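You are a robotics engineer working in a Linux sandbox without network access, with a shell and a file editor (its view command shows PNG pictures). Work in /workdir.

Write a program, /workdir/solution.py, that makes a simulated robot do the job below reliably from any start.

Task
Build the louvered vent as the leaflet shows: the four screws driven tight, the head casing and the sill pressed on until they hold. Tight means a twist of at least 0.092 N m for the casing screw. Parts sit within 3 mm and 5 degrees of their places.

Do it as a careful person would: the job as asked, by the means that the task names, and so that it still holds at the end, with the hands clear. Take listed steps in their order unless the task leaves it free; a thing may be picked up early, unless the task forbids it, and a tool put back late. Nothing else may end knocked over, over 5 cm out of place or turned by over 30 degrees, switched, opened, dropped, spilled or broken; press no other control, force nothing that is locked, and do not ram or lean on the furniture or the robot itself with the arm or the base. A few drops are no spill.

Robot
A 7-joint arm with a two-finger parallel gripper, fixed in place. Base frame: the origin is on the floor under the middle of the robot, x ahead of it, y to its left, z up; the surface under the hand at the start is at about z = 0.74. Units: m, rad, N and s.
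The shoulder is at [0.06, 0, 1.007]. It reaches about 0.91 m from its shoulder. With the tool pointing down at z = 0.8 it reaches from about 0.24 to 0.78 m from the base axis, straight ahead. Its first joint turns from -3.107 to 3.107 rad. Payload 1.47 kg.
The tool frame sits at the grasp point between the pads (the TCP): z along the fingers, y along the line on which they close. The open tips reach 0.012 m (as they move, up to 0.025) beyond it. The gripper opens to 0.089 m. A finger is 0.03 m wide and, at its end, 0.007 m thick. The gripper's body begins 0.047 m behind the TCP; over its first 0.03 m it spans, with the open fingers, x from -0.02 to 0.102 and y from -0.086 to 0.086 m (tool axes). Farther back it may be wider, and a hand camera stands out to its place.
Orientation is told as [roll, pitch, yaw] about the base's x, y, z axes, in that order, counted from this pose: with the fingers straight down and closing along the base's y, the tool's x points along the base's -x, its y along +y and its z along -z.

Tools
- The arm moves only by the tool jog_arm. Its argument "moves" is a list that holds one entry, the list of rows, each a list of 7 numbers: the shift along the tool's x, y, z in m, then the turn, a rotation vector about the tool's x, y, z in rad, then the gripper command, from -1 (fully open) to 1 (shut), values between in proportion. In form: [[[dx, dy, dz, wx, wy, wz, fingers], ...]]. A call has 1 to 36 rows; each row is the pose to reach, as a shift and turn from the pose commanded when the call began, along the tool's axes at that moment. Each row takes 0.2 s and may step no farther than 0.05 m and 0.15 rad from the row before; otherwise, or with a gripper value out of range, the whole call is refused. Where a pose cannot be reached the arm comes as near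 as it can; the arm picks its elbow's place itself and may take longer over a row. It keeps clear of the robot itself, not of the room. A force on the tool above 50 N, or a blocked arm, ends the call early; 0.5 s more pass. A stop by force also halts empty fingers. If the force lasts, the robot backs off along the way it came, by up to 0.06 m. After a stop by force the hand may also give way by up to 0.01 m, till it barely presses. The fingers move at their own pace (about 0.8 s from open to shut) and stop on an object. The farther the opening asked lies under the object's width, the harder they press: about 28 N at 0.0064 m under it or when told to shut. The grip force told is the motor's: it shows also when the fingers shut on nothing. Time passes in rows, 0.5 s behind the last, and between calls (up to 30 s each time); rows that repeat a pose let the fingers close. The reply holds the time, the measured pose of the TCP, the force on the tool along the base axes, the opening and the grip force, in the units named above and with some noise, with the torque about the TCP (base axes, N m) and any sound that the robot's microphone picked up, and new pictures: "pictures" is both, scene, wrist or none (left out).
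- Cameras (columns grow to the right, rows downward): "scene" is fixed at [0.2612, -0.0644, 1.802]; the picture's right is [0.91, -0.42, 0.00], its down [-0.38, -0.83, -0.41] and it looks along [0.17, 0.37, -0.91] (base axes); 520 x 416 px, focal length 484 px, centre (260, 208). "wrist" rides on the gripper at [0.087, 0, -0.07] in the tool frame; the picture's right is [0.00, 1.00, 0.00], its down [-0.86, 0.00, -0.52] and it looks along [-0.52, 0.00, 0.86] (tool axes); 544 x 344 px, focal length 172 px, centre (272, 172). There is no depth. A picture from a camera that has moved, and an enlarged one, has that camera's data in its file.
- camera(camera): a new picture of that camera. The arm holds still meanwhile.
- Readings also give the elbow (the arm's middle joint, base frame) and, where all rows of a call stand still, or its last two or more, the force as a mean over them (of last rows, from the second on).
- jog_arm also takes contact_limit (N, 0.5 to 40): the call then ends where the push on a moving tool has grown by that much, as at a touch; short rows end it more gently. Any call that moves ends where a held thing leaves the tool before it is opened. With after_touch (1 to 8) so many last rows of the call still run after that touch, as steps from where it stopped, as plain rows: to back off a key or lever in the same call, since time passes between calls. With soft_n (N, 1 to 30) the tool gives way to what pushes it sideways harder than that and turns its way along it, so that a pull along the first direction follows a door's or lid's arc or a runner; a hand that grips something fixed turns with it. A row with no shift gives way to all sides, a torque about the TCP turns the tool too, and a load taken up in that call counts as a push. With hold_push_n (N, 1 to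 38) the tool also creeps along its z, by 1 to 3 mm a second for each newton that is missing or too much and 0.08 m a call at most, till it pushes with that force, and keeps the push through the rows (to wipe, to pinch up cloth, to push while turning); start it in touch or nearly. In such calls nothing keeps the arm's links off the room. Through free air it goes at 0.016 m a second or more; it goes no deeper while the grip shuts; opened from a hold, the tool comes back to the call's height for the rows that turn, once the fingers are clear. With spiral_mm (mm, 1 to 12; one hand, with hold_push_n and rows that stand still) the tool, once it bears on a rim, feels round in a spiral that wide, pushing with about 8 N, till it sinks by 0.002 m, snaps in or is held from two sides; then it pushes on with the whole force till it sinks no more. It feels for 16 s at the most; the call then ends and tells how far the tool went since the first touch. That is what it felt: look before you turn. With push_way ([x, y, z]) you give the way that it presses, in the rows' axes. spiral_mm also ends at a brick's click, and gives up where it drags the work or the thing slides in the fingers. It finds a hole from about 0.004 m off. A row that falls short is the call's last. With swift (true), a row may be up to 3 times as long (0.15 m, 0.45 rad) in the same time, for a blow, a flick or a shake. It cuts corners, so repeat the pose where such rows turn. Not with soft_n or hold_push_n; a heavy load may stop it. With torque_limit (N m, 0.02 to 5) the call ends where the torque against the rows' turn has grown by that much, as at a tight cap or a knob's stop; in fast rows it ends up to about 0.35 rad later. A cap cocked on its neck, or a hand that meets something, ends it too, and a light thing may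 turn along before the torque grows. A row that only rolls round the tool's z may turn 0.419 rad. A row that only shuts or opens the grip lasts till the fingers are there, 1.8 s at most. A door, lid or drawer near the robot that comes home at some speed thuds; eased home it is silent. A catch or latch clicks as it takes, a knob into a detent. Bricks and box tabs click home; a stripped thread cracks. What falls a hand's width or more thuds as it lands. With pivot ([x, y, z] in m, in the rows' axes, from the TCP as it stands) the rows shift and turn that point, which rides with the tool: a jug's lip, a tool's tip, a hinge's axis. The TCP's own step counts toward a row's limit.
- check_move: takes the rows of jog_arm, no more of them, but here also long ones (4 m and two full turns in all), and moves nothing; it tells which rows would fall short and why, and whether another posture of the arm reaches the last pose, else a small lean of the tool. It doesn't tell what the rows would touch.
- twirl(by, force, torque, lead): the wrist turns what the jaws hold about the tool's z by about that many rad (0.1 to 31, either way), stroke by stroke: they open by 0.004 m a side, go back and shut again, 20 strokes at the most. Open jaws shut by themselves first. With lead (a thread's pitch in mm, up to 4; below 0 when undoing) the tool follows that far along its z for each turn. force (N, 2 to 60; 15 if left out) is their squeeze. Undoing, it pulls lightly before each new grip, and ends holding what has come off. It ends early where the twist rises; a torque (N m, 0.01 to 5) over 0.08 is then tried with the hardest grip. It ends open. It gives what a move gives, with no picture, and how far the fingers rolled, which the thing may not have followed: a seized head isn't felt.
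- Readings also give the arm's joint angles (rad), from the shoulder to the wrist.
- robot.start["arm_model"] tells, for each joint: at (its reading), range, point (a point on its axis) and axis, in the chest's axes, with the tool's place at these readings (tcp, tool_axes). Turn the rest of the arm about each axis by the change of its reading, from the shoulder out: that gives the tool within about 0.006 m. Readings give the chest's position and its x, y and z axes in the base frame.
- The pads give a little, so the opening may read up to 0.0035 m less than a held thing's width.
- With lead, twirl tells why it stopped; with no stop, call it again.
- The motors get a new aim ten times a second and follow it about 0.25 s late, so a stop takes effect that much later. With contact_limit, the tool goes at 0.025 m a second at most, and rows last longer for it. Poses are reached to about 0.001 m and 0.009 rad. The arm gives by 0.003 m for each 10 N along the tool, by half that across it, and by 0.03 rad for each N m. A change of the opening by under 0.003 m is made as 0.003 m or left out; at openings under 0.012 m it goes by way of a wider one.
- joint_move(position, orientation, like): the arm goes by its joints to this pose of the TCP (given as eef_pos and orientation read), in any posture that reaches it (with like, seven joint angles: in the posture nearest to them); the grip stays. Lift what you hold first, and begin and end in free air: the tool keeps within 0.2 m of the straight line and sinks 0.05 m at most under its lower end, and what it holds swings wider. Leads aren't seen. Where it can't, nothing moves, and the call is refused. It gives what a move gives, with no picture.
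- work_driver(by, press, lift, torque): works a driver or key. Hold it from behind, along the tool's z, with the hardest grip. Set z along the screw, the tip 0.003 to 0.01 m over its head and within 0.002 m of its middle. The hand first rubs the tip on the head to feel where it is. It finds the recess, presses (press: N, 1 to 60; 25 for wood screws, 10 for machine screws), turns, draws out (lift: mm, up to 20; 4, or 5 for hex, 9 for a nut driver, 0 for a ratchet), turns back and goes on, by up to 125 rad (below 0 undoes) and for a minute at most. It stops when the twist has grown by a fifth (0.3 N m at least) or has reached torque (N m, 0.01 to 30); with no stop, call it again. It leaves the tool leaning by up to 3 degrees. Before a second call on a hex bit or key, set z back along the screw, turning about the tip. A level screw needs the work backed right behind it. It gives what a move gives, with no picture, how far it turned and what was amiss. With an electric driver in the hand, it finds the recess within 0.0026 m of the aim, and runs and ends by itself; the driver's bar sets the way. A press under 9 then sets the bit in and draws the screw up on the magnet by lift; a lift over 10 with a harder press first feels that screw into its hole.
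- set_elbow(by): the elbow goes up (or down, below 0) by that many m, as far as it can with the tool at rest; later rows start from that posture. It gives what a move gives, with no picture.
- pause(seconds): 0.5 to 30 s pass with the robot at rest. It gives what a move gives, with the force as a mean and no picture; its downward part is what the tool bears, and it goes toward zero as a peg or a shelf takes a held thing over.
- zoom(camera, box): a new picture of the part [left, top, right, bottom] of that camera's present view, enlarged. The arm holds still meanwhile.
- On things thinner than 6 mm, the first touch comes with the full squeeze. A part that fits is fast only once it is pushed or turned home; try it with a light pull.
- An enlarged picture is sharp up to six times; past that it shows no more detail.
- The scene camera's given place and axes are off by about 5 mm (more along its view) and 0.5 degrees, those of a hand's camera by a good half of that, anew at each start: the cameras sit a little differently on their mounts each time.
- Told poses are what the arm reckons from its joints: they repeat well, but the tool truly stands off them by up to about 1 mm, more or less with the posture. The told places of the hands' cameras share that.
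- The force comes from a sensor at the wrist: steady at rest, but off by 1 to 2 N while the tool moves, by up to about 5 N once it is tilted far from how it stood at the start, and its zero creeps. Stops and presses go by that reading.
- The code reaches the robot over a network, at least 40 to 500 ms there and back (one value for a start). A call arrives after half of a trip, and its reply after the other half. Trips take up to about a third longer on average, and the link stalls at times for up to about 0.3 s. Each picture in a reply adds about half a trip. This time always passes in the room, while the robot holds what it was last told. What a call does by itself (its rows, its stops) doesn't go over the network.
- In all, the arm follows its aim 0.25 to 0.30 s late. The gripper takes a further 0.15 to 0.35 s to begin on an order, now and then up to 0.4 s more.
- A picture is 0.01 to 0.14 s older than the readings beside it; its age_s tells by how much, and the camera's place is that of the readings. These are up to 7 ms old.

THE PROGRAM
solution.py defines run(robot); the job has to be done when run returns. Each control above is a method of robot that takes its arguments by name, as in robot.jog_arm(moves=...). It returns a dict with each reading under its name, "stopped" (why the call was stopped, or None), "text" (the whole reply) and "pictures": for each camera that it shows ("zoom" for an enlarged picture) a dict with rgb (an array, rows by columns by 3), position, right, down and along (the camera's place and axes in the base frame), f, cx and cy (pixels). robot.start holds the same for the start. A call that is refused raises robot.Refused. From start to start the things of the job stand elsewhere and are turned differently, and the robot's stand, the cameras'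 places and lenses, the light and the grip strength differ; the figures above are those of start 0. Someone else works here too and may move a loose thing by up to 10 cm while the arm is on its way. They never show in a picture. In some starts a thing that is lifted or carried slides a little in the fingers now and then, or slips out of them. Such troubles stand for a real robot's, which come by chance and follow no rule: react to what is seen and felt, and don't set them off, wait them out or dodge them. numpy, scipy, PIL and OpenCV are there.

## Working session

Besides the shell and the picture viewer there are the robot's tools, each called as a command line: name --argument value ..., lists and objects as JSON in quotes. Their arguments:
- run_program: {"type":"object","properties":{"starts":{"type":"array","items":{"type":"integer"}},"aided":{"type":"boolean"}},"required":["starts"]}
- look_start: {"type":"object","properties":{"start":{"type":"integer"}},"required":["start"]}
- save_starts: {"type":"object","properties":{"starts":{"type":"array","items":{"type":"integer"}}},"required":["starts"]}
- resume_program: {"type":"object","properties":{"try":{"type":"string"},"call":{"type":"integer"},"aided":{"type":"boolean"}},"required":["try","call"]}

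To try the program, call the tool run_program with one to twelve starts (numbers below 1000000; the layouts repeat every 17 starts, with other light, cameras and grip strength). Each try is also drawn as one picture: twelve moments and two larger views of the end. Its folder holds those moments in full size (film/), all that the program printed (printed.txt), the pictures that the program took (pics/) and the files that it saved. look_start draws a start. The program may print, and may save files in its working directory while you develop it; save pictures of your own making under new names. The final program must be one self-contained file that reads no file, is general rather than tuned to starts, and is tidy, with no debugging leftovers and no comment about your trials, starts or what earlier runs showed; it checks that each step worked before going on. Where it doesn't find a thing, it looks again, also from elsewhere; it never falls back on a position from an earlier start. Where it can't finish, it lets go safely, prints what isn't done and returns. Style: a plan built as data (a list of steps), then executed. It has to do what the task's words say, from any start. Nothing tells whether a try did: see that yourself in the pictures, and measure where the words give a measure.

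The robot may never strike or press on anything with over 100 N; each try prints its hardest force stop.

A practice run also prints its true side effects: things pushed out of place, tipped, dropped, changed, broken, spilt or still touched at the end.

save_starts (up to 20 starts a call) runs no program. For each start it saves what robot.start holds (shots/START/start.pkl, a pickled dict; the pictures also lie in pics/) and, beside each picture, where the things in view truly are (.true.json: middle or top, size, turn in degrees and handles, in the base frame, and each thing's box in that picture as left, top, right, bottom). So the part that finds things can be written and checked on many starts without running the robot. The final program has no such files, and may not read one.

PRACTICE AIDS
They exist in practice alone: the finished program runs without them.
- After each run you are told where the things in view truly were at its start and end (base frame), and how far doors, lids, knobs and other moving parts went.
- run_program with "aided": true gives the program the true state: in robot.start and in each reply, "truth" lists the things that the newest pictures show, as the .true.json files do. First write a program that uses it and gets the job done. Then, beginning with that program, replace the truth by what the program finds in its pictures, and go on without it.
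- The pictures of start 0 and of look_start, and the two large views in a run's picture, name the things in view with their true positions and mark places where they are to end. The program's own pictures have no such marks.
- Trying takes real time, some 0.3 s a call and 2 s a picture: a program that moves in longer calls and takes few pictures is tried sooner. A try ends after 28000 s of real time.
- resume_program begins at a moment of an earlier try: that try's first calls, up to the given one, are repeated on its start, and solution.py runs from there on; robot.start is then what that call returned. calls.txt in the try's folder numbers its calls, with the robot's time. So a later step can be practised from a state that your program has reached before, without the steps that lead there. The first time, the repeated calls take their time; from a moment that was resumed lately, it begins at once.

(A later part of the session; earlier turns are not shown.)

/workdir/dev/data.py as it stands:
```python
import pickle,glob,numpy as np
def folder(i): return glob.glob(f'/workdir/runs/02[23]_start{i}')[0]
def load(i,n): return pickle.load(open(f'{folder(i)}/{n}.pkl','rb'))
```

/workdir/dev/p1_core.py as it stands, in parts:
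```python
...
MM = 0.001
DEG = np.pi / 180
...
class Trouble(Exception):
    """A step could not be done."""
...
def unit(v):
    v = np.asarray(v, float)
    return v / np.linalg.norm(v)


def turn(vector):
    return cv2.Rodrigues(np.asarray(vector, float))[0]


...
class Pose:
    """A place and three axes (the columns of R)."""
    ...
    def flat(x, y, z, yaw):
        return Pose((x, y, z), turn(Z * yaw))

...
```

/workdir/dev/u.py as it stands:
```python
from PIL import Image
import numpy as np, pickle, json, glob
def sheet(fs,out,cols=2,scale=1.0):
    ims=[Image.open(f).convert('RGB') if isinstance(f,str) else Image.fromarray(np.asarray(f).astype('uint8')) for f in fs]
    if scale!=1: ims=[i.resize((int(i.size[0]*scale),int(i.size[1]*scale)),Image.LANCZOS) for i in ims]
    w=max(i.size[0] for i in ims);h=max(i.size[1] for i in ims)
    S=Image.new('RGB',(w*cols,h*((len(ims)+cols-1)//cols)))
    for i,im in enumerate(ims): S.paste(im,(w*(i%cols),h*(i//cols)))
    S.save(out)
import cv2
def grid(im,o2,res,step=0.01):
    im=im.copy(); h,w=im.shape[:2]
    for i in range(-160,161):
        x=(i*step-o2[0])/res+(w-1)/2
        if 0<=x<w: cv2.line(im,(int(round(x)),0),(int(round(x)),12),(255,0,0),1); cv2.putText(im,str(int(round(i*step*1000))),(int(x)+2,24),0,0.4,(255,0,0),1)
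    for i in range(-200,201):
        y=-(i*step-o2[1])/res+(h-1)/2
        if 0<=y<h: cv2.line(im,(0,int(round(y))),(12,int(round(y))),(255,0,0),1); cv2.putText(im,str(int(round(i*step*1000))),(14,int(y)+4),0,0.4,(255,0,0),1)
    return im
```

View /workdir/pics/a.png

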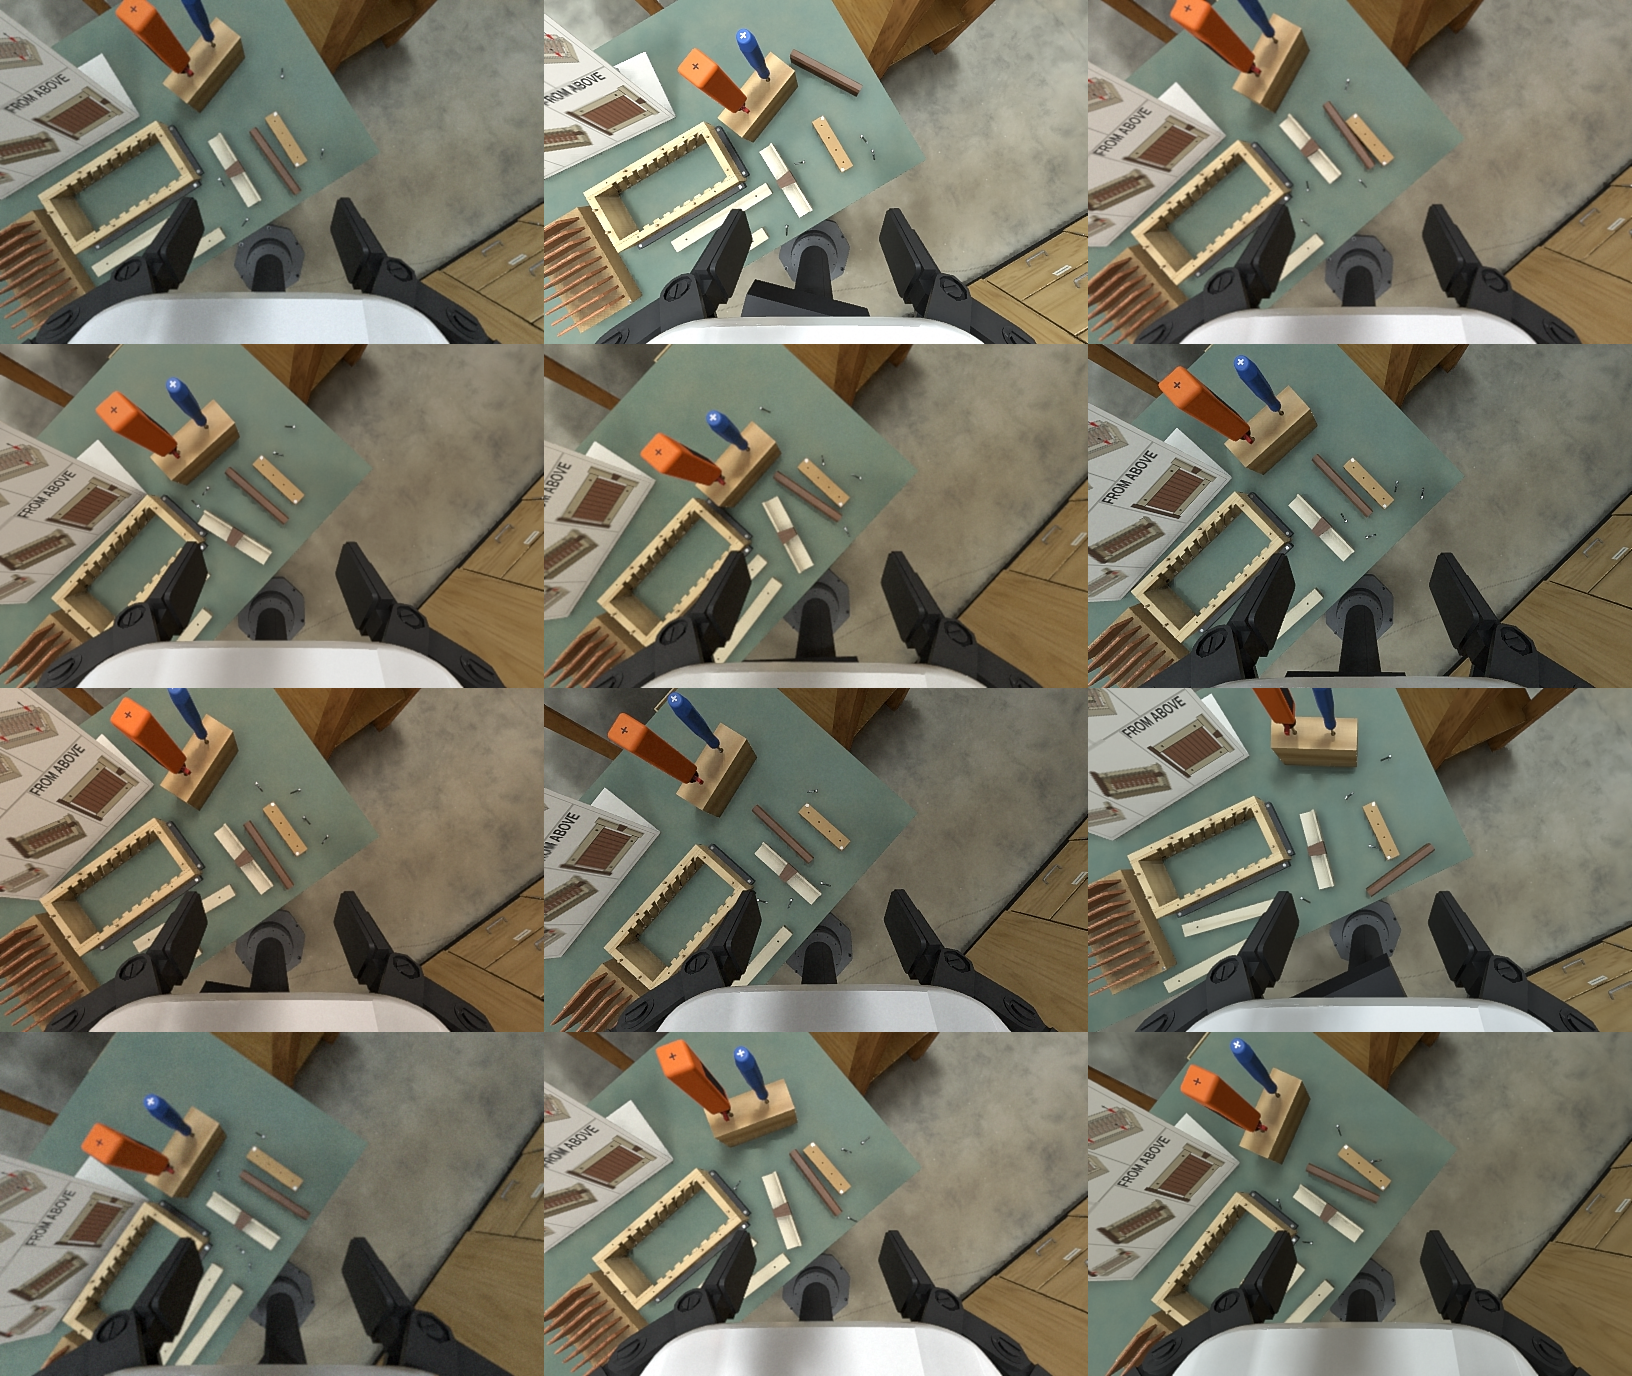

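```bash
cd /workdir; python3 - <<'E'
import sys; sys.path.insert(0,'dev')
from u import *; from data import *
sheet([f'{folder(i)}/{n}.png' for i in (0,9,14) for n in ('o0','o2','r1')],'pics/a.png',3,0.95)
print({t['name']:t.get('size') for i in range(17) for t in load(i,'T')[0].values()})
for i in range(17):
    P=load(i,'o0'); R=P['R']; print(i,np.round((P['position']-P['p'])@R*1000,1),np.round(np.array(P['along'])@R,3),round(P['f']),P['rgb'].shape[:2],end=' | ')
E
```

```text
{'louver slat': [0.007, 0.131, 0.058], 'side casing': [0.287, 0.032, 0.013], 'head casing': [0.041, 0.196, 0.03], 'dark sill': [0.023, 0.196, 0.027], 'casing screw': [0.009, 0.009, 0.028], 'vent frame': [0.33, 0.164, 0.058], 'electric cross screwdriver': [0.042, 0.042, 0.134], 'way bar (green end pushed in: it drives in; red: o': None, 'cross screwdriver': [0.032, 0.028, 0.19]}
0 [ 86.3  -0.2 -68.7] [-0.518 -0.001  0.856] 172 (344, 544) | 1 [ 86.    0.3 -69.7] [-0.516  0.001  0.856] 172 (344, 544) | 2 [ 86.1   0.3 -69. ] [-0.519  0.     0.855] 172 (344, 544) | 3 [ 87.    0.2 -68.3] [-0.518  0.003  0.855] 172 (344, 544) | 4 [ 85.8  -0.2 -69.6] [-0.517 -0.001  0.856] 172 (344, 544) | 5 [ 85.9  -0.3 -69.3] [-0.517  0.001  0.856] 172 (344, 544) | 6 [ 85.8  -0.3 -69.4] [-0.517 -0.     0.856] 172 (344, 544) | 7 [ 85.5   0.1 -69.4] [-0.518  0.002  0.855] 172 (344, 544) | 8 [ 85.8  -0.3 -69.2] [-0.516  0.001  0.856] 172 (344, 544) | 9 [ 85.8   0.1 -69. ] [-0.517  0.     0.856] 172 (344, 544) | 10 [ 86.    0.  -69.6] [-0.517  0.     0.856] 172 (344, 544) | 11 [ 85.9  -0.5 -69.3] [-0.518 -0.002  0.856] 172 (344, 544) | 12 [ 85.9   0.3 -68.9] [-0.519 -0.001  0.855] 172 (344, 544) | 13 [ 85.9   0.3 -69.4] [-0.516 -0.001  0.857] 172 (344, 544) | 14 [ 86.3   0.1 -68.8] [-0.517  0.001  0.856] 172 (344, 544) |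 15 [ 86.1   0.2 -69.3] [-0.518  0.001  0.855] 172 (344, 544) | 16 [ 86.1  -0.2 -69.3] [-0.518  0.     0.855] 172 (344, 544) | 
```

View /workdir/pics/a.png

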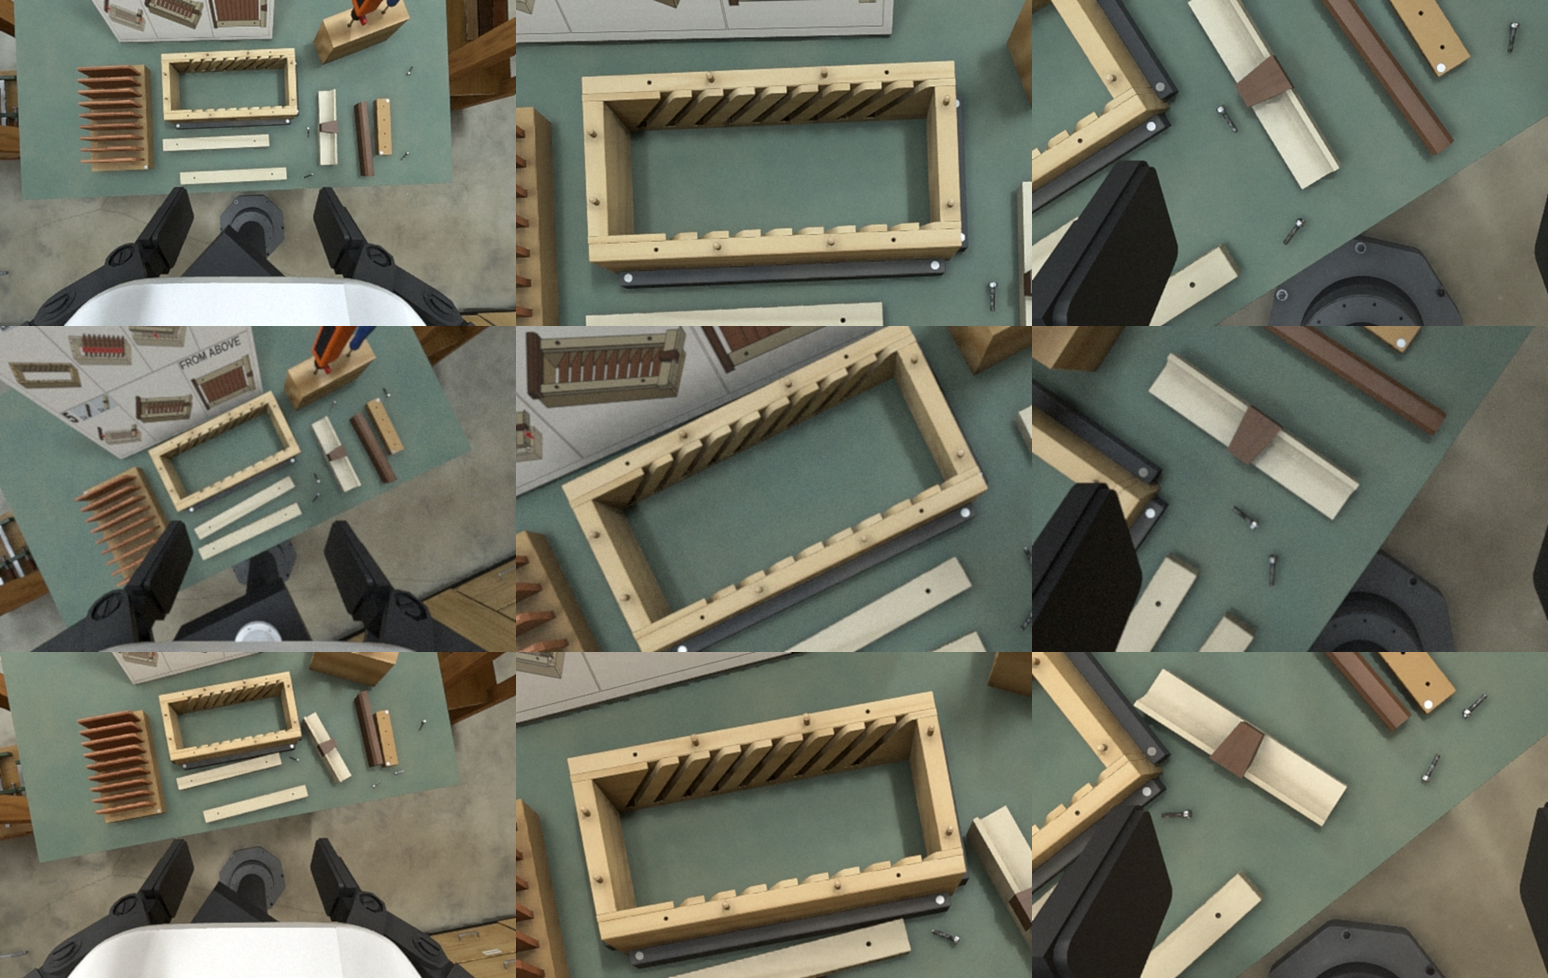

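```bash
cd /workdir; cat > dev/t10.py <<'E'
import sys; sys.path.insert(0,'dev')
from data import *
exec(open('dev/p1_core.py').read())
def proj(P,X):
    d=np.asarray(X,float)-P['position']; z=d@P['along']
    return np.stack([P['cx']+P['f']*(d@P['right'])/z,P['cy']+P['f']*(d@P['down'])/z],-1)
def tone(rgb):
    l=np.log(rgb.astype(float)+4); return np.stack([l[...,0]-l[...,1],l[...,2]-l[...,1],l[...,1]],-1)
def col(P,Xs):
    uv=proj(P,Xs).astype(int); ok=(uv>2).all(1)&(uv<[541,341]).all(1); uv=uv[ok]
    return np.median(tone(cv2.blur(P['rgb'],(3,3))[uv[:,1],uv[:,0]]),0) if len(uv) else np.full(3,np.nan)
R={}
for i in range(17):
    T,p,Rm,am=load(i,'T'); F=Pose(p,Rm)
    P=load(i,'o0'); t=tone(P['rgb'][:180,100:444]).reshape(-1,3); g=t[(t[:,0]<-0.08)&(t[:,1]<0.1)]; tab=np.median(g,0)
    R.setdefault('table',[]).append(tab)
    add=lambda n,P,X:R.setdefault(n,[]).append(col(P,np.array(X))-tab)
    P=load(i,'o2'); add('frame',P,F@np.array([[u,v,0.05] for u in (-.13,-.08,0,.08,.13) for v in(-.074,.074)]))
    add('inframe',P,F@np.array([[u,0,0] for u in (-.1,0,.1)]))
    add('fence',P,F@np.array([[u,-0.091,0.02] for u in (-.1,0,.1)]))
    add('slat',load(i,'o3'),F@np.array([[-.3,-0.177+.028*k,0.063] for k in range(9)]))
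    add('rack',load(i,'o0'),F@np.array([[-.23,-0.177+.028*k,0.02] for k in range(9)]))
    P=load(i,'r0'); add('table_r',P,F@np.array([[.55,v,0.0] for v in (-.2,-.1,0,.1)]))
    for t in T.values():
        B=Pose.flat(*t['centre'],t['yaw']*DEG)
        if t['name']=='side casing': add('casing',load(i,'o4'),B@np.array([[u,0,.006] for u in (-.08,0,.08)]))
        if t['name']=='head casing': add('head',P,B@np.array([[-.005,v,.0] for v in (-.08,-.05,.05,.08)])); add('key',load(i,'r1'),B@np.array([[0,0,.015]]))
        if t['name']=='dark sill': add('sill',P,B@np.array([[0,v,.013] for v in (-.08,-.05,.05,.08)]))
        if 'electric' in t['name']: add('driver',load(i,'d1'),B@np.array([[a,b,.067] for a in(-.012,.012) for b in (-.012,.012)]))
np.set_printoptions(precision=2,suppress=True)
for k,v in R.items(): v=np.array(v); print(k.ljust(8),'med',np.nanmedian(v,0),'min',np.nanmin(v,0),'max',np.nanmax(v,0))
E
python3 dev/t10.py
```

```text
Traceback (most recent call last):
  File "/workdir/dev/t10.py", line 25, in <module>
    B=Pose.flat(*t['centre'],t['yaw']*DEG)
                             ~^^^^^^^
KeyError: 'yaw'
```

```bash
cd /workdir; sed -i "s/t\['yaw'\]\*DEG/t.get('yaw',0)*DEG/" dev/t10.py; python3 dev/t10.py
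```

```text
table    med [-0.14 -0.11  4.88] min [-0.21 -0.19  4.7 ] max [-0.08 -0.06  5.03]
frame    med [ 0.24 -0.13  0.47] min [ 0.14 -0.14  0.29] max [ 0.26 -0.1   0.53]
inframe  med [-0.01 -0.    0.  ] min [-0.02 -0.01 -0.1 ] max [0.01 0.01 0.04]
fence    med [ 0.14  0.08 -0.45] min [ 0.12 -0.14 -0.63] max [0.25 0.11 0.42]
slat     med [ 0.49 -0.21 -0.27] min [ 0.31 -0.27 -0.7 ] max [ 0.56 -0.17  0.16]
rack     med [ 0.32 -0.23 -0.12] min [ 0.29 -0.27 -0.34] max [ 0.4  -0.21 -0.01]
table_r  med [-0.    0.01  0.06] min [-0.01  0.   -0.01] max [0.02 0.02 0.16]
casing   med [ 0.17 -0.03  0.45] min [ 0.16 -0.05  0.35] max [ 0.19 -0.02  0.55]
head     med [ 0.17 -0.01  0.51] min [ 0.11 -0.02  0.45] max [0.19 0.03 0.59]
key      med [ 0.33 -0.05 -0.27] min [ 0.32 -0.06 -0.43] max [ 0.37 -0.03 -0.16]
sill     med [ 0.34 -0.05 -0.22] min [ 0.26 -0.07 -0.34] max [ 0.36 -0.02 -0.01]
driver   med [ 0.68 -0.47  0.05] min [ 0.32 -0.58 -0.02] max [ 0.78 -0.18  0.16]
```

```bash
cd /workdir; python3 - <<'E'
import sys; sys.path.insert(0,'dev')
from u import *; from data import *
import os
ims=[]
for i in range(17):
    for k in range(4):
        f=f'{folder(i)}/rs{k}.png'
        if os.path.exists(f): ims.append(np.array(Image.open(f))[122:222,222:322])
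sheet(ims,'pics/s.png',14,1.12)
sheet([np.array(Image.open(f'{folder(i)}/d1.png'))[:,76:468] for i in (1,9,12,16)],'pics/d.png',4,1)
sheet(['pics/s.png','pics/d.png'],'pics/a.png',1)
im=Image.open('pics/a.png'); im.crop((0,0,im.size[0],560+344)).save('pics/a.png')
E
```

```text
(no output)
```

View /workdir/pics/a.png

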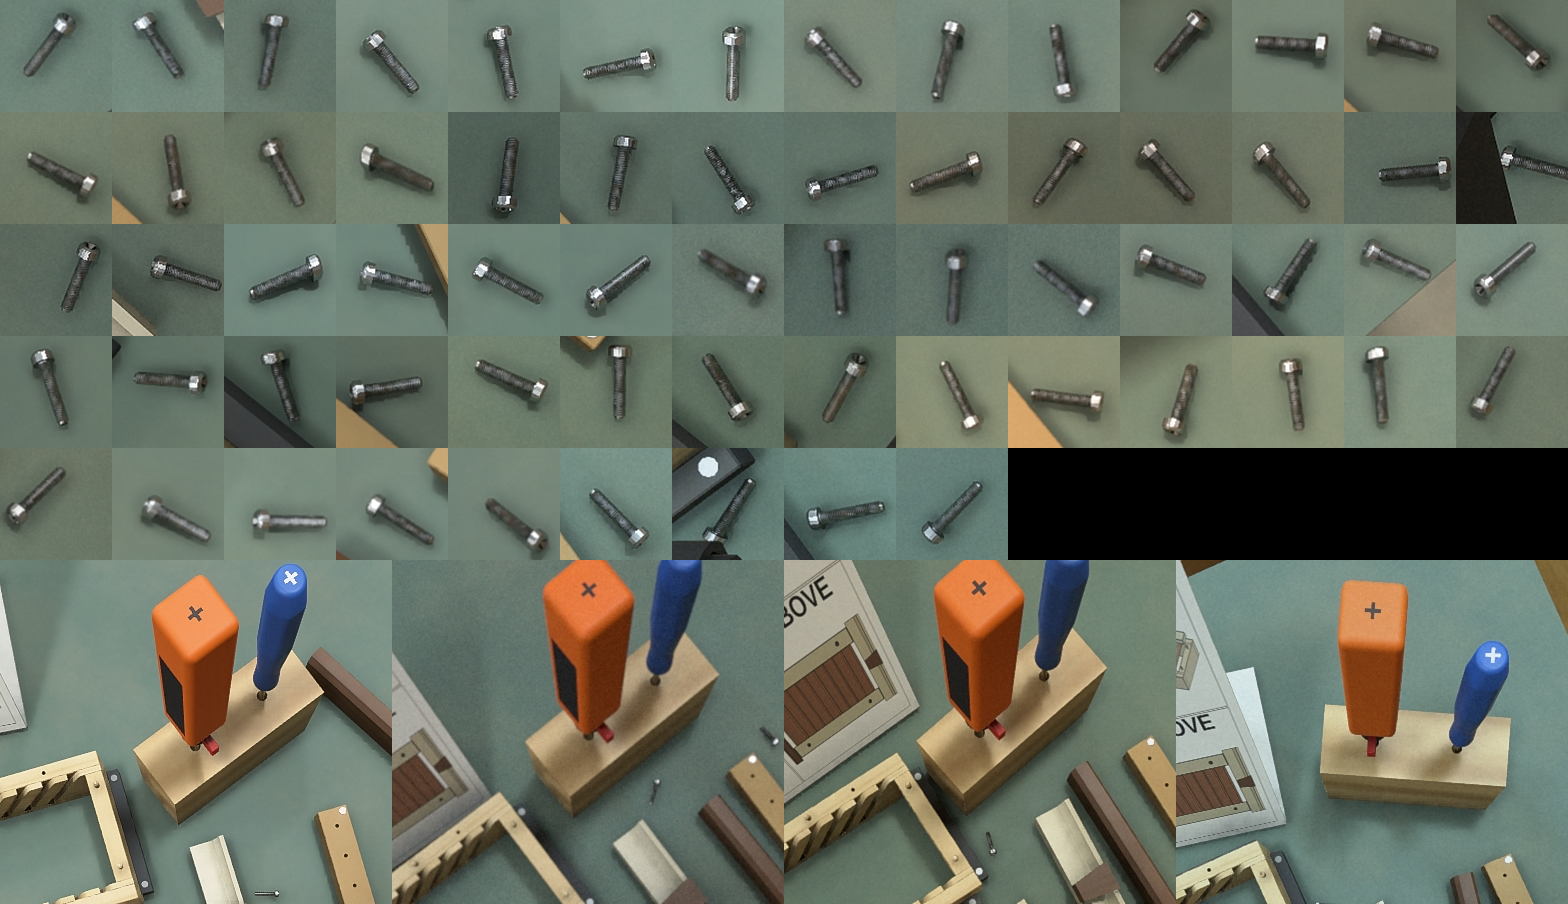

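```bash
cd /workdir; cat > dev/p2_parts.py <<'E'


# ---------------------------------------------------------------- the parts

# Each material's tone as it differs from the table's: log(red / green), log(blue / green) and
# log(green); then how far the hue and the brightness may stray.
MATERIALS = {
    "table": ((0.0, 0.0, -0.2), 0.055, 1.0),
    "pine": ((0.24, -0.13, 0.45), 0.07, 0.35),
    "cream": ((0.17, -0.02, 0.45), 0.06, 0.4),
    "dark": ((0.35, -0.05, -0.3), 0.09, 0.6),
    "slat": ((0.52, -0.2, -0.1), 0.11, 0.7),
    "steel": ((0.14, 0.1, -0.2), 0.07, 2.0),
    "orange": ((0.85, -0.55, -0.2), 0.33, 1.0),
    "blue": ((-0.35, 0.65, -0.5), 0.3, 1.0),
}


def rectangle(x0, x1, y0, y1):
    return np.array([(x0, y0), (x1, y0), (x1, y1), (x0, y1)]) * MM


def circle(radius, x=0, y=0):
    angles = np.linspace(0, 2 * np.pi, 16, endpoint=False)
    return (np.c_[np.cos(angles), np.sin(angles)] * radius + (x, y)) * MM


def upright(outline, *heights):
    """The corners of an outline in x and y, set at some heights (mm)."""
    return np.array([(x, y, z * MM) for x, y in outline for z in heights])


def lengthwise(section, *places):
    """The corners of a section in y and z, set at some places along x (mm)."""
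    return np.array([(x * MM, y, z) for y, z in section for x in places])


class Part:
    """A part in its own axes: x along it, z up, the origin under its middle.

    pieces: (material, corners) of convex pieces, whose outlines are fitted to pictures.
    holes: (material, rim) of holes in it.
    faces: (material, height, outlines, margin) of top faces, by which it is searched for.
    """

    def __init__(self, name, size, pieces, faces=(), holes=()):
        self.name, self.pieces, self.faces, self.holes = name, pieces, faces, holes
        self.length, self.width, self.height = np.array(size) * MM
        self.corners = np.vstack([corners for _, corners in pieces])


FRAME_HEIGHT = 50 * MM
SCREW_HOLES = np.array([(u, v, 50) for v in (74, -74) for u in (-105, 105)]) * MM
GROOVE_MOUTHS = (23.65 + 28 * (np.arange(9) - 4)) * MM
GROOVE_LENGTH = 62.8 * MM
RACK_SLOTS = 28 * (np.arange(9) - 4) * MM
SLAT_FOOT = 5 * MM
KEYSTONE = np.array([(-11, -20.5), (11, -20.5), (16.5, 20.5), (-16.5, 20.5)]) * MM
SCREW_SAG = 5.5 * DEG
SCREW_LYING = Pose((0, 0, 4.5 * MM), turn(Y * SCREW_SAG))
SCREW_REACH = 26.2 * MM
DRIVER_TOP = 227 * MM
DRIVER_LENGTH = 220 * MM

FRAME = Part("frame", (330, 164, 50), [("pine", upright(rectangle(-165, 165, -82, 82), 50))], [
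    ("pine", 50, [rectangle(-165, 165, -82, -64), rectangle(-165, 165, 64, 82),
                  rectangle(-165, -147, -82, 82), rectangle(147, 165, -82, 82)], 14)])
SLAT = Part("slat", (131, 7, 58), [
    ("slat", np.r_[lengthwise(rectangle(-3.5, 3.5, 2, 56), -63.5, 63.5),
                   lengthwise(rectangle(-1.5, 1.5, 0, 58), -63.5, 63.5),
                   lengthwise(rectangle(-1.5, 1.5, 2, 56), -65.5, 65.5)])])
CASING = Part("side casing", (287, 32, 13),
              [("cream", upright(rectangle(-143.5, 143.5, -16, 16), 0, 13))],
              [("cream", 11, [rectangle(-143.5, 143.5, -16, 16)], 8)],
              [("cream", upright(circle(2.7, x), 13)) for x in (-105, 105)])
SILL = Part("sill", (196, 23, 27),
            [("dark", np.r_[upright(rectangle(-98, 98, -11.5, 11.5), 0, 22.5),
                            upright(rectangle(-98, 98, -7, 7), 27)])],
            [("dark", 18, [rectangle(-98, 98, -12, 12)], 12)])
HEAD = Part("head casing", (196, 41, 30),
            [("cream", np.r_[upright(rectangle(-98, 98, -19.75, 19.75), 0, 16),
                             upright(rectangle(-98, 98, 14.75, 19.75), 26)]),
             ("dark", upright(KEYSTONE, 16, 30))],
            [("cream", 16, [rectangle(-98, -17, -20, 20), rectangle(17, 98, -20, 20)], 8),
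             ("dark", 27, [KEYSTONE], 6)])
SCREW = Part("screw", (28.5, 9, 9),
             [("steel", SCREW_LYING @ lengthwise(circle(4.5), -1.8, 2.2)),
              ("steel", SCREW_LYING @ lengthwise(circle(2.4), 2.2, 26))],
             [("steel", 3.5, [rectangle(-2.3, 2.3, -4.5, 4.5), rectangle(0, 26, -2.5, 2.5)], 4)])
E
cat > dev/p3_vision.py <<'E'


# ---------------------------------------------------------------- pictures

def camera_of(picture):
    return Pose(picture["position"], np.column_stack([picture["right"], picture["down"], picture["along"]]))


def tones(rgb):
    red, green, blue = np.log(cv2.GaussianBlur(rgb.astype(np.float32), (0, 0), 0.7) + 4).transpose(2, 0, 1)
    return np.dstack([red - green, blue - green, green])


def table_tone(rgb):
    """The commonest tone among the greenish pixels."""
    pixels = tones(rgb).reshape(-1, 3)
    pixels = pixels[(pixels[:, 0] < -0.02) & (pixels[:, 0] + pixels[:, 1] < -0.15) & (pixels[:, 2] > 3.8)]
    if len(pixels) < 2000:
        raise Trouble("the table is not in view")
    tone = np.median(pixels, 0)
    for _ in range(5):
        tone = np.median(pixels[np.linalg.norm(pixels[:, :2] - tone[:2], axis=1) < 0.06], 0)
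    return tone


def nudge(pose, change):
    """A pose shifted along and turned about its own axes."""
    return pose @ Pose(change[:3], turn(change[3:]))


class View:
    """A picture, with the means to find things in it."""

    def __init__(self, picture, correction, table):
        self.rgb, self.told = picture["rgb"], camera_of(picture)
        self.camera = self.told @ correction
        self.f, self.centre = picture["f"], np.array([picture["cx"], picture["cy"]]) - 0.5
        self.size = np.array(self.rgb.shape[1::-1])
        self.tones = tones(self.rgb) - np.float32(table)

    def project(self, points, camera=None):
        local = (camera or self.camera).local(points)
        return self.centre + self.f * local[..., :2] / np.maximum(local[..., 2:], 1e-3)

    def shows(self, points, border=2):
        pixels = self.project(points)
        return ((pixels > border) & (pixels < self.size - 1 - border)).all(-1)

    def pixel_size(self, points):
        return self.camera.local(points)[..., 2] / self.f

    def ray(self, pixel):
        return unit(self.camera.R @ np.r_[(pixel - self.centre) / self.f, 1])

    def at_height(self, pixel, z):
        ray = self.ray(pixel)
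        return self.camera.p + ray * (z - self.camera.p[2]) / ray[2]

    def likeness(self, material):
        """How much each pixel looks like a material, from 0 to 1."""
        tone, hue, light = MATERIALS[material]
        return np.exp(-0.5 * (((self.tones - np.float32(tone)) / np.float32([hue, hue, light])) ** 2).sum(-1))

    @staticmethod
    def sample(image, pixels, border=cv2.BORDER_CONSTANT):
        return cv2.remap(image, pixels.astype(np.float32), None, cv2.INTER_LINEAR, borderMode=border)

    def flatten(self, image, middle, span, step):
        """An image as seen from straight above, on the level of a point, and the points of its cells."""
        ticks = np.arange(-int(span / step), int(span / step) + 1) * step
        points = middle + ticks[None, :, None] * X + ticks[:, None, None] * Y
        blur = 0.4 * step / max(self.pixel_size(middle), 1e-6)
        if 0.5 < blur < 10:
            image = cv2.GaussianBlur(image, (0, 0), blur)
        return self.sample(image, self.project(points)), points

    def search(self, faces, middle, span, step, count=1, spacing=0.03):
        """The best (score, pose) for a set of top faces that lie on the level of middle."""
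        flats = [self.flatten(self.likeness(material), middle + height * MM * Z, span, step)[0]
                 for material, height, _, _ in faces]
        points = self.flatten(self.tones, middle, span, step)[1]
        radius = max(np.linalg.norm(np.vstack(outlines), axis=1).max() + margin * MM
                     for _, _, outlines, margin in faces)
        half = int(radius / step) + 2
        best, best_yaw = np.full(flats[0].shape, -9.0), np.zeros(flats[0].shape)
        for yaw in np.linspace(0, 2 * np.pi, int(np.clip(3 * radius / step, 36, 120)), endpoint=False):
            score = 0
            for flat, (_, _, outlines, margin) in zip(flats, faces):
                inside = np.zeros((2 * half + 1, 2 * half + 1), np.uint8)
                for outline in outlines:
                    corners = outline @ turn(Z * yaw)[:2, :2].T / step + half
                    cv2.fillPoly(inside, [np.int32(corners * 16 + 0.5)], 1, shift=4)
                around = (cv2.distanceTransform(1 - inside, cv2.DIST_L2, 3) <= margin * MM / step) & (inside == 0)
                score = score + cv2.filter2D(flat, -1, np.float32(inside / inside.sum() - around / around.sum()),
                                             borderType=cv2.BORDER_CONSTANT) / len(faces)
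            best_yaw[score > best] = yaw
            best = np.maximum(best, score)
        found = []
        for _ in range(count):
            cell = np.unravel_index(best.argmax(), best.shape)
            found.append((best[cell], Pose.flat(*points[cell], best_yaw[cell])))
            best[np.linalg.norm(points - points[cell], axis=-1) < spacing] = -9
        return found

    def _outline(self, part, pose):
        """For each piece and hole: its material, points on its outline, and the way out of the material."""
        rims = [(*piece, 1) for piece in part.pieces] + [(*hole, -1) for hole in part.holes]
        pixels = [self.project(pose @ corners) for _, corners, _ in rims]
        hulls = [cv2.convexHull(np.float32(p), returnPoints=False).ravel() for p in pixels]
        for i, (material, corners, side) in enumerate(rims):
            points, normals = [], []
            for a, b in zip(hulls[i], np.roll(hulls[i], -1)):
                way = pixels[i][b] - pixels[i][a]
                length = np.linalg.norm(way)
                count = int(np.clip(length / 4, 1, 30))
                for share in (np.arange(count) + 0.5) / count:
                    points.append(corners[a] + share * (corners[b] - corners[a]))
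                    normals.append(side * np.array([way[1], -way[0]]) / max(length, 1e-9))
            points, normals = np.array(points), np.array(normals)
            keep = self.shows(pose @ points, 4)
            for j, (other, _) in enumerate(part.pieces):
                if j != i and side > 0 and (other == material or j > i):
                    rim = np.float32(pixels[j][hulls[j]])
                    keep &= [cv2.pointPolygonTest(rim, tuple(p), True) < -1 for p in self.project(pose @ points)]
            if keep.any():
                yield material, points[keep], normals[keep]

    def _edges(self, likeness, pixels, normals, reach):
        """Where the likeness falls most along each normal (px), and by how much."""
        ticks = np.arange(-reach - 4, reach + 5)
        profile = self.sample(likeness, pixels[:, None] + ticks[:, None] * normals[:, None], cv2.BORDER_REPLICATE)
        fall = ndimage.correlate1d(profile, [0.2, 0.4, 0.4, 0, -0.4, -0.4, -0.2], axis=1)[:, 3:-3]
        ticks, rows = ticks[3:-3], np.arange(len(fall))
        peak = 1 + (fall * (1 - 0.3 * (ticks / reach) ** 2))[:, 1:-1].argmax(1)
        left, middle, right = (fall[rows, peak + k] for k in (-1, 0, 1))
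        between = np.clip(0.5 * (right - left) / np.maximum(2 * middle - left - right, 1e-3), -1, 1)
        return ticks[peak] + between, middle

    def fit(self, part, pose, play, reach):
        """Fit a part's outline, found within reach (m). play: how far it may be off in each of six ways.

        Gives the pose and the share of the outline in view that was found there.
        """
        play = np.array(play, float)
        free = np.flatnonzero(play)
        maps = {material: self.likeness(material) for material, _ in part.pieces}
        amounts, start = np.zeros(len(free)), pose

        def posed(amounts):
            change = np.zeros(6)
            change[free] = amounts * play[free]
            return nudge(start, change)

        for within in (reach, 0.7 * reach, 0.4 * reach, 0.2 * reach, 0):
            rows = []
            for material, points, normals in self._outline(part, pose):
                pixels, scale = self.project(pose @ points), self.pixel_size(pose @ points)
                offsets, falls = self._edges(maps[material], pixels, normals,
                                             int(np.clip(max(within, MM) / np.median(scale), 3, 60)))
                rows.append((points, normals, pixels + offsets[:, None] * normals, scale, falls))
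            if not rows:
                return start, 0.0
            points, normals, targets, scale, falls = (np.concatenate(column) for column in zip(*rows))
            slack = np.maximum(np.maximum(0.3 * within, 0.3 * MM), 0.7 * scale)
            weight = np.clip(falls / 0.3 - 0.3, 0, 1)

            def misses(amounts):
                return ((self.project(posed(amounts) @ points) - targets) * normals).sum(1) * scale / slack

            if len(free):
                amounts = least_squares(lambda a: np.r_[misses(a) * weight, a], amounts, loss="cauchy").x
            pose = posed(amounts)
        return pose, float(np.mean((np.abs(misses(amounts)) < 2.5) & (falls > 0.2)))

    def hole(self, place, diameter, reach):
        """The pixel of a dark round hole in a level face, near a place; None if there is none."""
        step, radius = diameter / 24, 12
        flat, points = self.flatten(np.exp(self.tones[..., 2]), place, reach + diameter, step)
        ticks = np.arange(-2 * radius, 2 * radius + 1)
        apart = np.hypot(ticks[None], ticks[:, None])
        inner, outer = apart < 0.75 * radius, (apart > 1.2 * radius) & (apart < 1.6 * radius)
        rim = cv2.erode(cv2.blur(flat, (5, 5)), np.uint8(outer))
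        contrast = rim - cv2.filter2D(flat, -1, np.float32(inner / inner.sum()))
        contrast = contrast[2 * radius:-2 * radius, 2 * radius:-2 * radius]
        row, column = np.unravel_index(contrast.argmax(), contrast.shape)
        window = np.s_[row:row + len(ticks), column:column + len(ticks)]
        bright, dark = np.median(flat[window][outer]), np.median(flat[window][inner])
        if contrast.max() < 0.2 * bright or dark > 0.65 * bright:
            return None
        weight = np.clip(2 * (bright - flat[window]) / (bright - dark) - 0.5, 0, 1) * (apart < 1.4 * radius)
        if not 0.6 < weight.sum() / (np.pi * radius ** 2) < 1.35:
            return None
        return self.project(np.tensordot(weight, points[window], 2) / weight.sum())
E
cat > dev/lib.py <<'E'
import sys,time; sys.path.insert(0,'/workdir/dev')
from data import *; from u import *
for f in ('p1_core','p2_parts','p3_vision'): exec(open(f'/workdir/dev/{f}.py').read())
np.set_printoptions(precision=2,suppress=True,linewidth=200)
def draw(v,part,pose,im=None,col=(255,0,255)):
    im=v.rgb.copy() if im is None else im
    for m,p,n in v._outline(part,pose):
        for q in v.project(pose@p): cv2.circle(im,(int(round(q[0])),int(round(q[1]))),0,col,-1)
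    return im
def world(i):
    T,p,R,am=load(i,'T'); tab=table_tone(load(i,'o0')['rgb'])
    return list(T.values()),Pose(p,R),lambda n:View(load(i,n),Pose(),tab)
FLAT=(0.02,0.02,0,0,0,0.3)
E
cat > dev/t11.py <<'E'
from lib import *
for i in range(17):
    T,F,V=world(i); t0=time.time(); v=V('o0'); mid=v.at_height(v.centre-[0,60],0.74)
    e=lambda P,c,y,per=180:'%d %d y%d'%(*((P.p-c)*1000)[:2],(np.degrees(P.yaw)-y+per/2)%per-per/2)
    r=v.search(FRAME.faces,mid,0.5,0.004,2,0.1); s,P=r[0]; P2,q=V('o2').fit(FRAME,P,FLAT,0.008)
    out=f'{i} frame {s:.2f}/{r[1][0]:.2f} {e(P,F.p,np.degrees(F.yaw))} fit {q:.2f} {e(P2,F.p,np.degrees(F.yaw))}'
    for part,nm,vn,c,n,dy,per in ((CASING,'side casing','o0',F@np.array([0,-.19,0]),2,0,180),(SILL,'dark sill','r0',F@np.array([.33,-.1,0]),1,90,180),(HEAD,'head casing','r0',F@np.array([.33,-.1,0]),1,90,360)):
        v=V(vn); r=v.search(part.faces,c,0.35,0.003,n+1,0.06)
        out+=f' | {nm[:4]} next {r[-1][0]:.2f}'
        for s,P in r[:n]:
            t=min([t for t in T if t['name']==nm],key=lambda t:np.linalg.norm(t['centre']-P.p))
            P2,q=(V('o4') if n==2 else v).fit(part,P,FLAT,0.006)
            out+=f" {s:.2f} {q:.2f} {e(P2,t['centre'],t['yaw']+dy,per)};"
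    print(out,round(time.time()-t0,1))
E
python3 dev/t11.py
```

```text
0 frame 0.67/0.31 0 1 y0 fit 0.50 -2 2 y0 | side next 0.61 0.84 0.99 0 4 y0; 0.83 1.00 0 4 y0; | dark next 0.47 0.73 0.91 0 2 y0; | head next 0.24 0.68 0.98 0 4 y179; 1.6
1 frame 0.47/0.24 -4 -3 y0 fit 0.50 -1 -5 y0 | side next 0.56 0.78 0.75 0 -4 y0; 0.70 1.00 -1 -3 y0; | dark next 0.35 0.51 0.51 -7 -1 y0; | head next 0.21 0.57 0.96 -5 0 y179; 1.3
2 frame 0.68/0.32 -5 0 y0 fit 0.51 -3 1 y0 | side next 0.61 0.82 1.00 -1 0 y0; 0.74 1.00 -2 0 y0; | dark next 0.43 0.68 0.96 0 1 y0; | head next 0.26 0.68 0.98 -3 2 y-179; 1.3
3 frame 0.66/0.30 3 -1 y0 fit 0.96 4 1 y0 | side next 0.57 0.77 1.00 4 2 y0; 0.66 0.69 4 2 y0; | dark next 0.47 0.73 0.98 5 0 y0; | head next 0.24 0.66 0.98 3 0 y179; 1.6
4 frame 0.68/0.33 -1 -3 y0 fit 0.99 0 -2 y0 | side next 0.61 0.81 1.00 0 -1 y0; 0.74 0.80 0 -2 y0; | dark next 0.48 0.73 1.00 0 -1 y0; | head next 0.29 0.65 1.00 -1 -1 y179; 1.6
5 frame 0.72/0.34 0 -3 y0 fit 0.75 0 -2 y0 | side next 0.60 0.80 0.84 -3 -2 y0; 0.75 0.85 -2 -4 y0; | dark next 0.49 0.75 1.00 -3 0 y0; | head next 0.24 0.72 0.98 -6 1 y-179; 1.3
6 frame 0.66/0.31 -4 -2 y0 fit 0.50 -1 -1 y0 | side next 0.54 0.72 1.00 -1 0 y0; 0.64 0.72 0 0 y0; | dark next 0.45 0.68 0.95 0 2 y0; | head next 0.32 0.72 0.98 -3 1 y-179; 1.3
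7 frame 0.62/0.30 0 -4 y0 fit 0.50 -1 -4 y0 | side next 0.61 0.81 0.83 3 -4 y0; 0.79 0.54 6 -5 y0; | dark next 0.44 0.69 0.91 0 -5 y0; | head next 0.28 0.72 0.98 -2 -6 y-179; 1.6
8 frame 0.72/0.35 -1 0 y0 fit 1.00 0 -2 y0 | side next 0.62 0.83 1.00 0 -2 y0; 0.79 0.92 0 -2 y0; | dark next 0.48 0.74 0.67 0 -1 y0; | head next 0.25 0.73 0.98 -2 0 y179; 1.6
9 frame 0.73/0.36 0 0 y0 fit 0.57 1 1 y0 | side next 0.59 0.75 0.78 -2 0 y0; 0.62 0.78 -3 1 y0; | dark next 0.47 0.71 1.00 -1 -1 y0; | head next 0.24 0.68 1.00 0 2 y-179; 1.3
10 frame 0.65/0.30 2 3 y0 fit 0.53 1 3 y0 | side next 0.58 0.79 0.83 4 4 y0; 0.77 0.85 3 3 y0; | dark next 0.45 0.68 0.91 6 2 y0; | head next 0.26 0.69 0.96 4 1 y-179; 1.3
11 frame 0.67/0.31 2 2 y0 fit 0.50 0 2 y0 | side next 0.61 0.80 0.80 2 3 y0; 0.74 0.54 5 1 y0; | dark next 0.46 0.72 0.91 3 2 y0; | head next 0.31 0.72 0.98 1 0 y-179; 1.6
12 frame 0.72/0.38 4 1 y0 fit 0.74 2 3 y0 | side next 0.61 0.82 0.60 0 0 y0; 0.78 0.85 3 0 y0; | dark next 0.47 0.72 1.00 3 -2 y0; | head next 0.30 0.69 1.00 1 0 y179; 1.6
13 frame 0.24/0.12 -1 -4 y0 fit 0.47 0 -2 y0 | side next 0.37 0.49 0.87 1 -4 y0; 0.38 0.44 -44 44 y0; | dark next 0.47 0.71 0.91 0 -1 y0; | head next 0.26 0.55 0.77 -4 -1 y179; 1.3
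14 frame 0.64/0.30 -3 3 y0 fit 0.50 -1 4 y0 | side next 0.58 0.79 0.57 0 4 y0; 0.75 0.85 -1 7 y0; | dark next 0.48 0.70 0.91 3 7 y0; | head next 0.24 0.66 0.98 3 4 y-179; 1.3
15 frame 0.69/0.32 -7 0 y0 fit 0.95 -7 -1 y0 | side next 0.57 0.76 0.68 -9 -1 y0; 0.74 0.99 -8 -1 y0; | dark next 0.45 0.70 0.95 -6 3 y0; | head next 0.32 0.68 0.96 -7 5 y-179; 1.5
16 frame 0.56/0.26 -6 -5 y0 fit 0.49 -4 -1 y0 | side next 0.60 0.82 0.87 -2 -2 y0; 0.81 0.88 -2 -1 y0; | dark next 0.44 0.67 0.93 -1 0 y0; | head next 0.27 0.68 0.96 -5 0 y179; 1.6
```

```bash
cd /workdir; cat > dev/t12.py <<'E'
from lib import *
ims=[]
for i,n in ((13,'o0'),(13,'o4'),(1,'r1')):
    T,F,V=world(i); v=V(n); ims.append(v.rgb); print(table_tone(load(i,'o0')['rgb']),table_tone(v.rgb))
d=np.load('dev/cal0.npy'); C=Pose(d[:3],turn(d[3:6])); tab=table_tone(load(0,'o0')['rgb'])
G=lambda r,n:View(pickle.load(open(glob.glob(f'runs/{r:03d}_*')[0]+f'/{n}.pkl','rb')),C,tab)
P=Pose.flat(0.5625,0.2045,0.7388,(-46-90)*DEG)
for n in ('ha','hc'):
    v=G(19,n); P2,q=v.fit(HEAD,P,FLAT,0.005); print(P2.p*1000,P2.yaw/DEG,q); ims.append(draw(v,HEAD,P2))
v=G(21,'sa'); P2,q=v.fit(SILL,Pose.flat(0.608,0.11,0.7388,48*DEG),FLAT,0.005); print(P2.p*1000,P2.yaw/DEG,q); ims.append(draw(v,SILL,P2))
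sheet(ims,'pics/a.png',3,1)
E
python3 dev/t12.py
```

```text
[-0.06 -0.19  5.06] [-0.06 -0.19  5.06]
[-0.06 -0.19  5.06] [-0.06 -0.19  4.95]
[-0.14 -0.09  5.02] [-0.15 -0.09  4.93]
[561.86 205.44 738.8 ] -135.93954803223946 0.944954128440367
[562.47 205.07 738.8 ] -137.16288724309942 0.8731343283582089
[605.16 108.99 738.8 ] 48.25248233604754 0.84375
```

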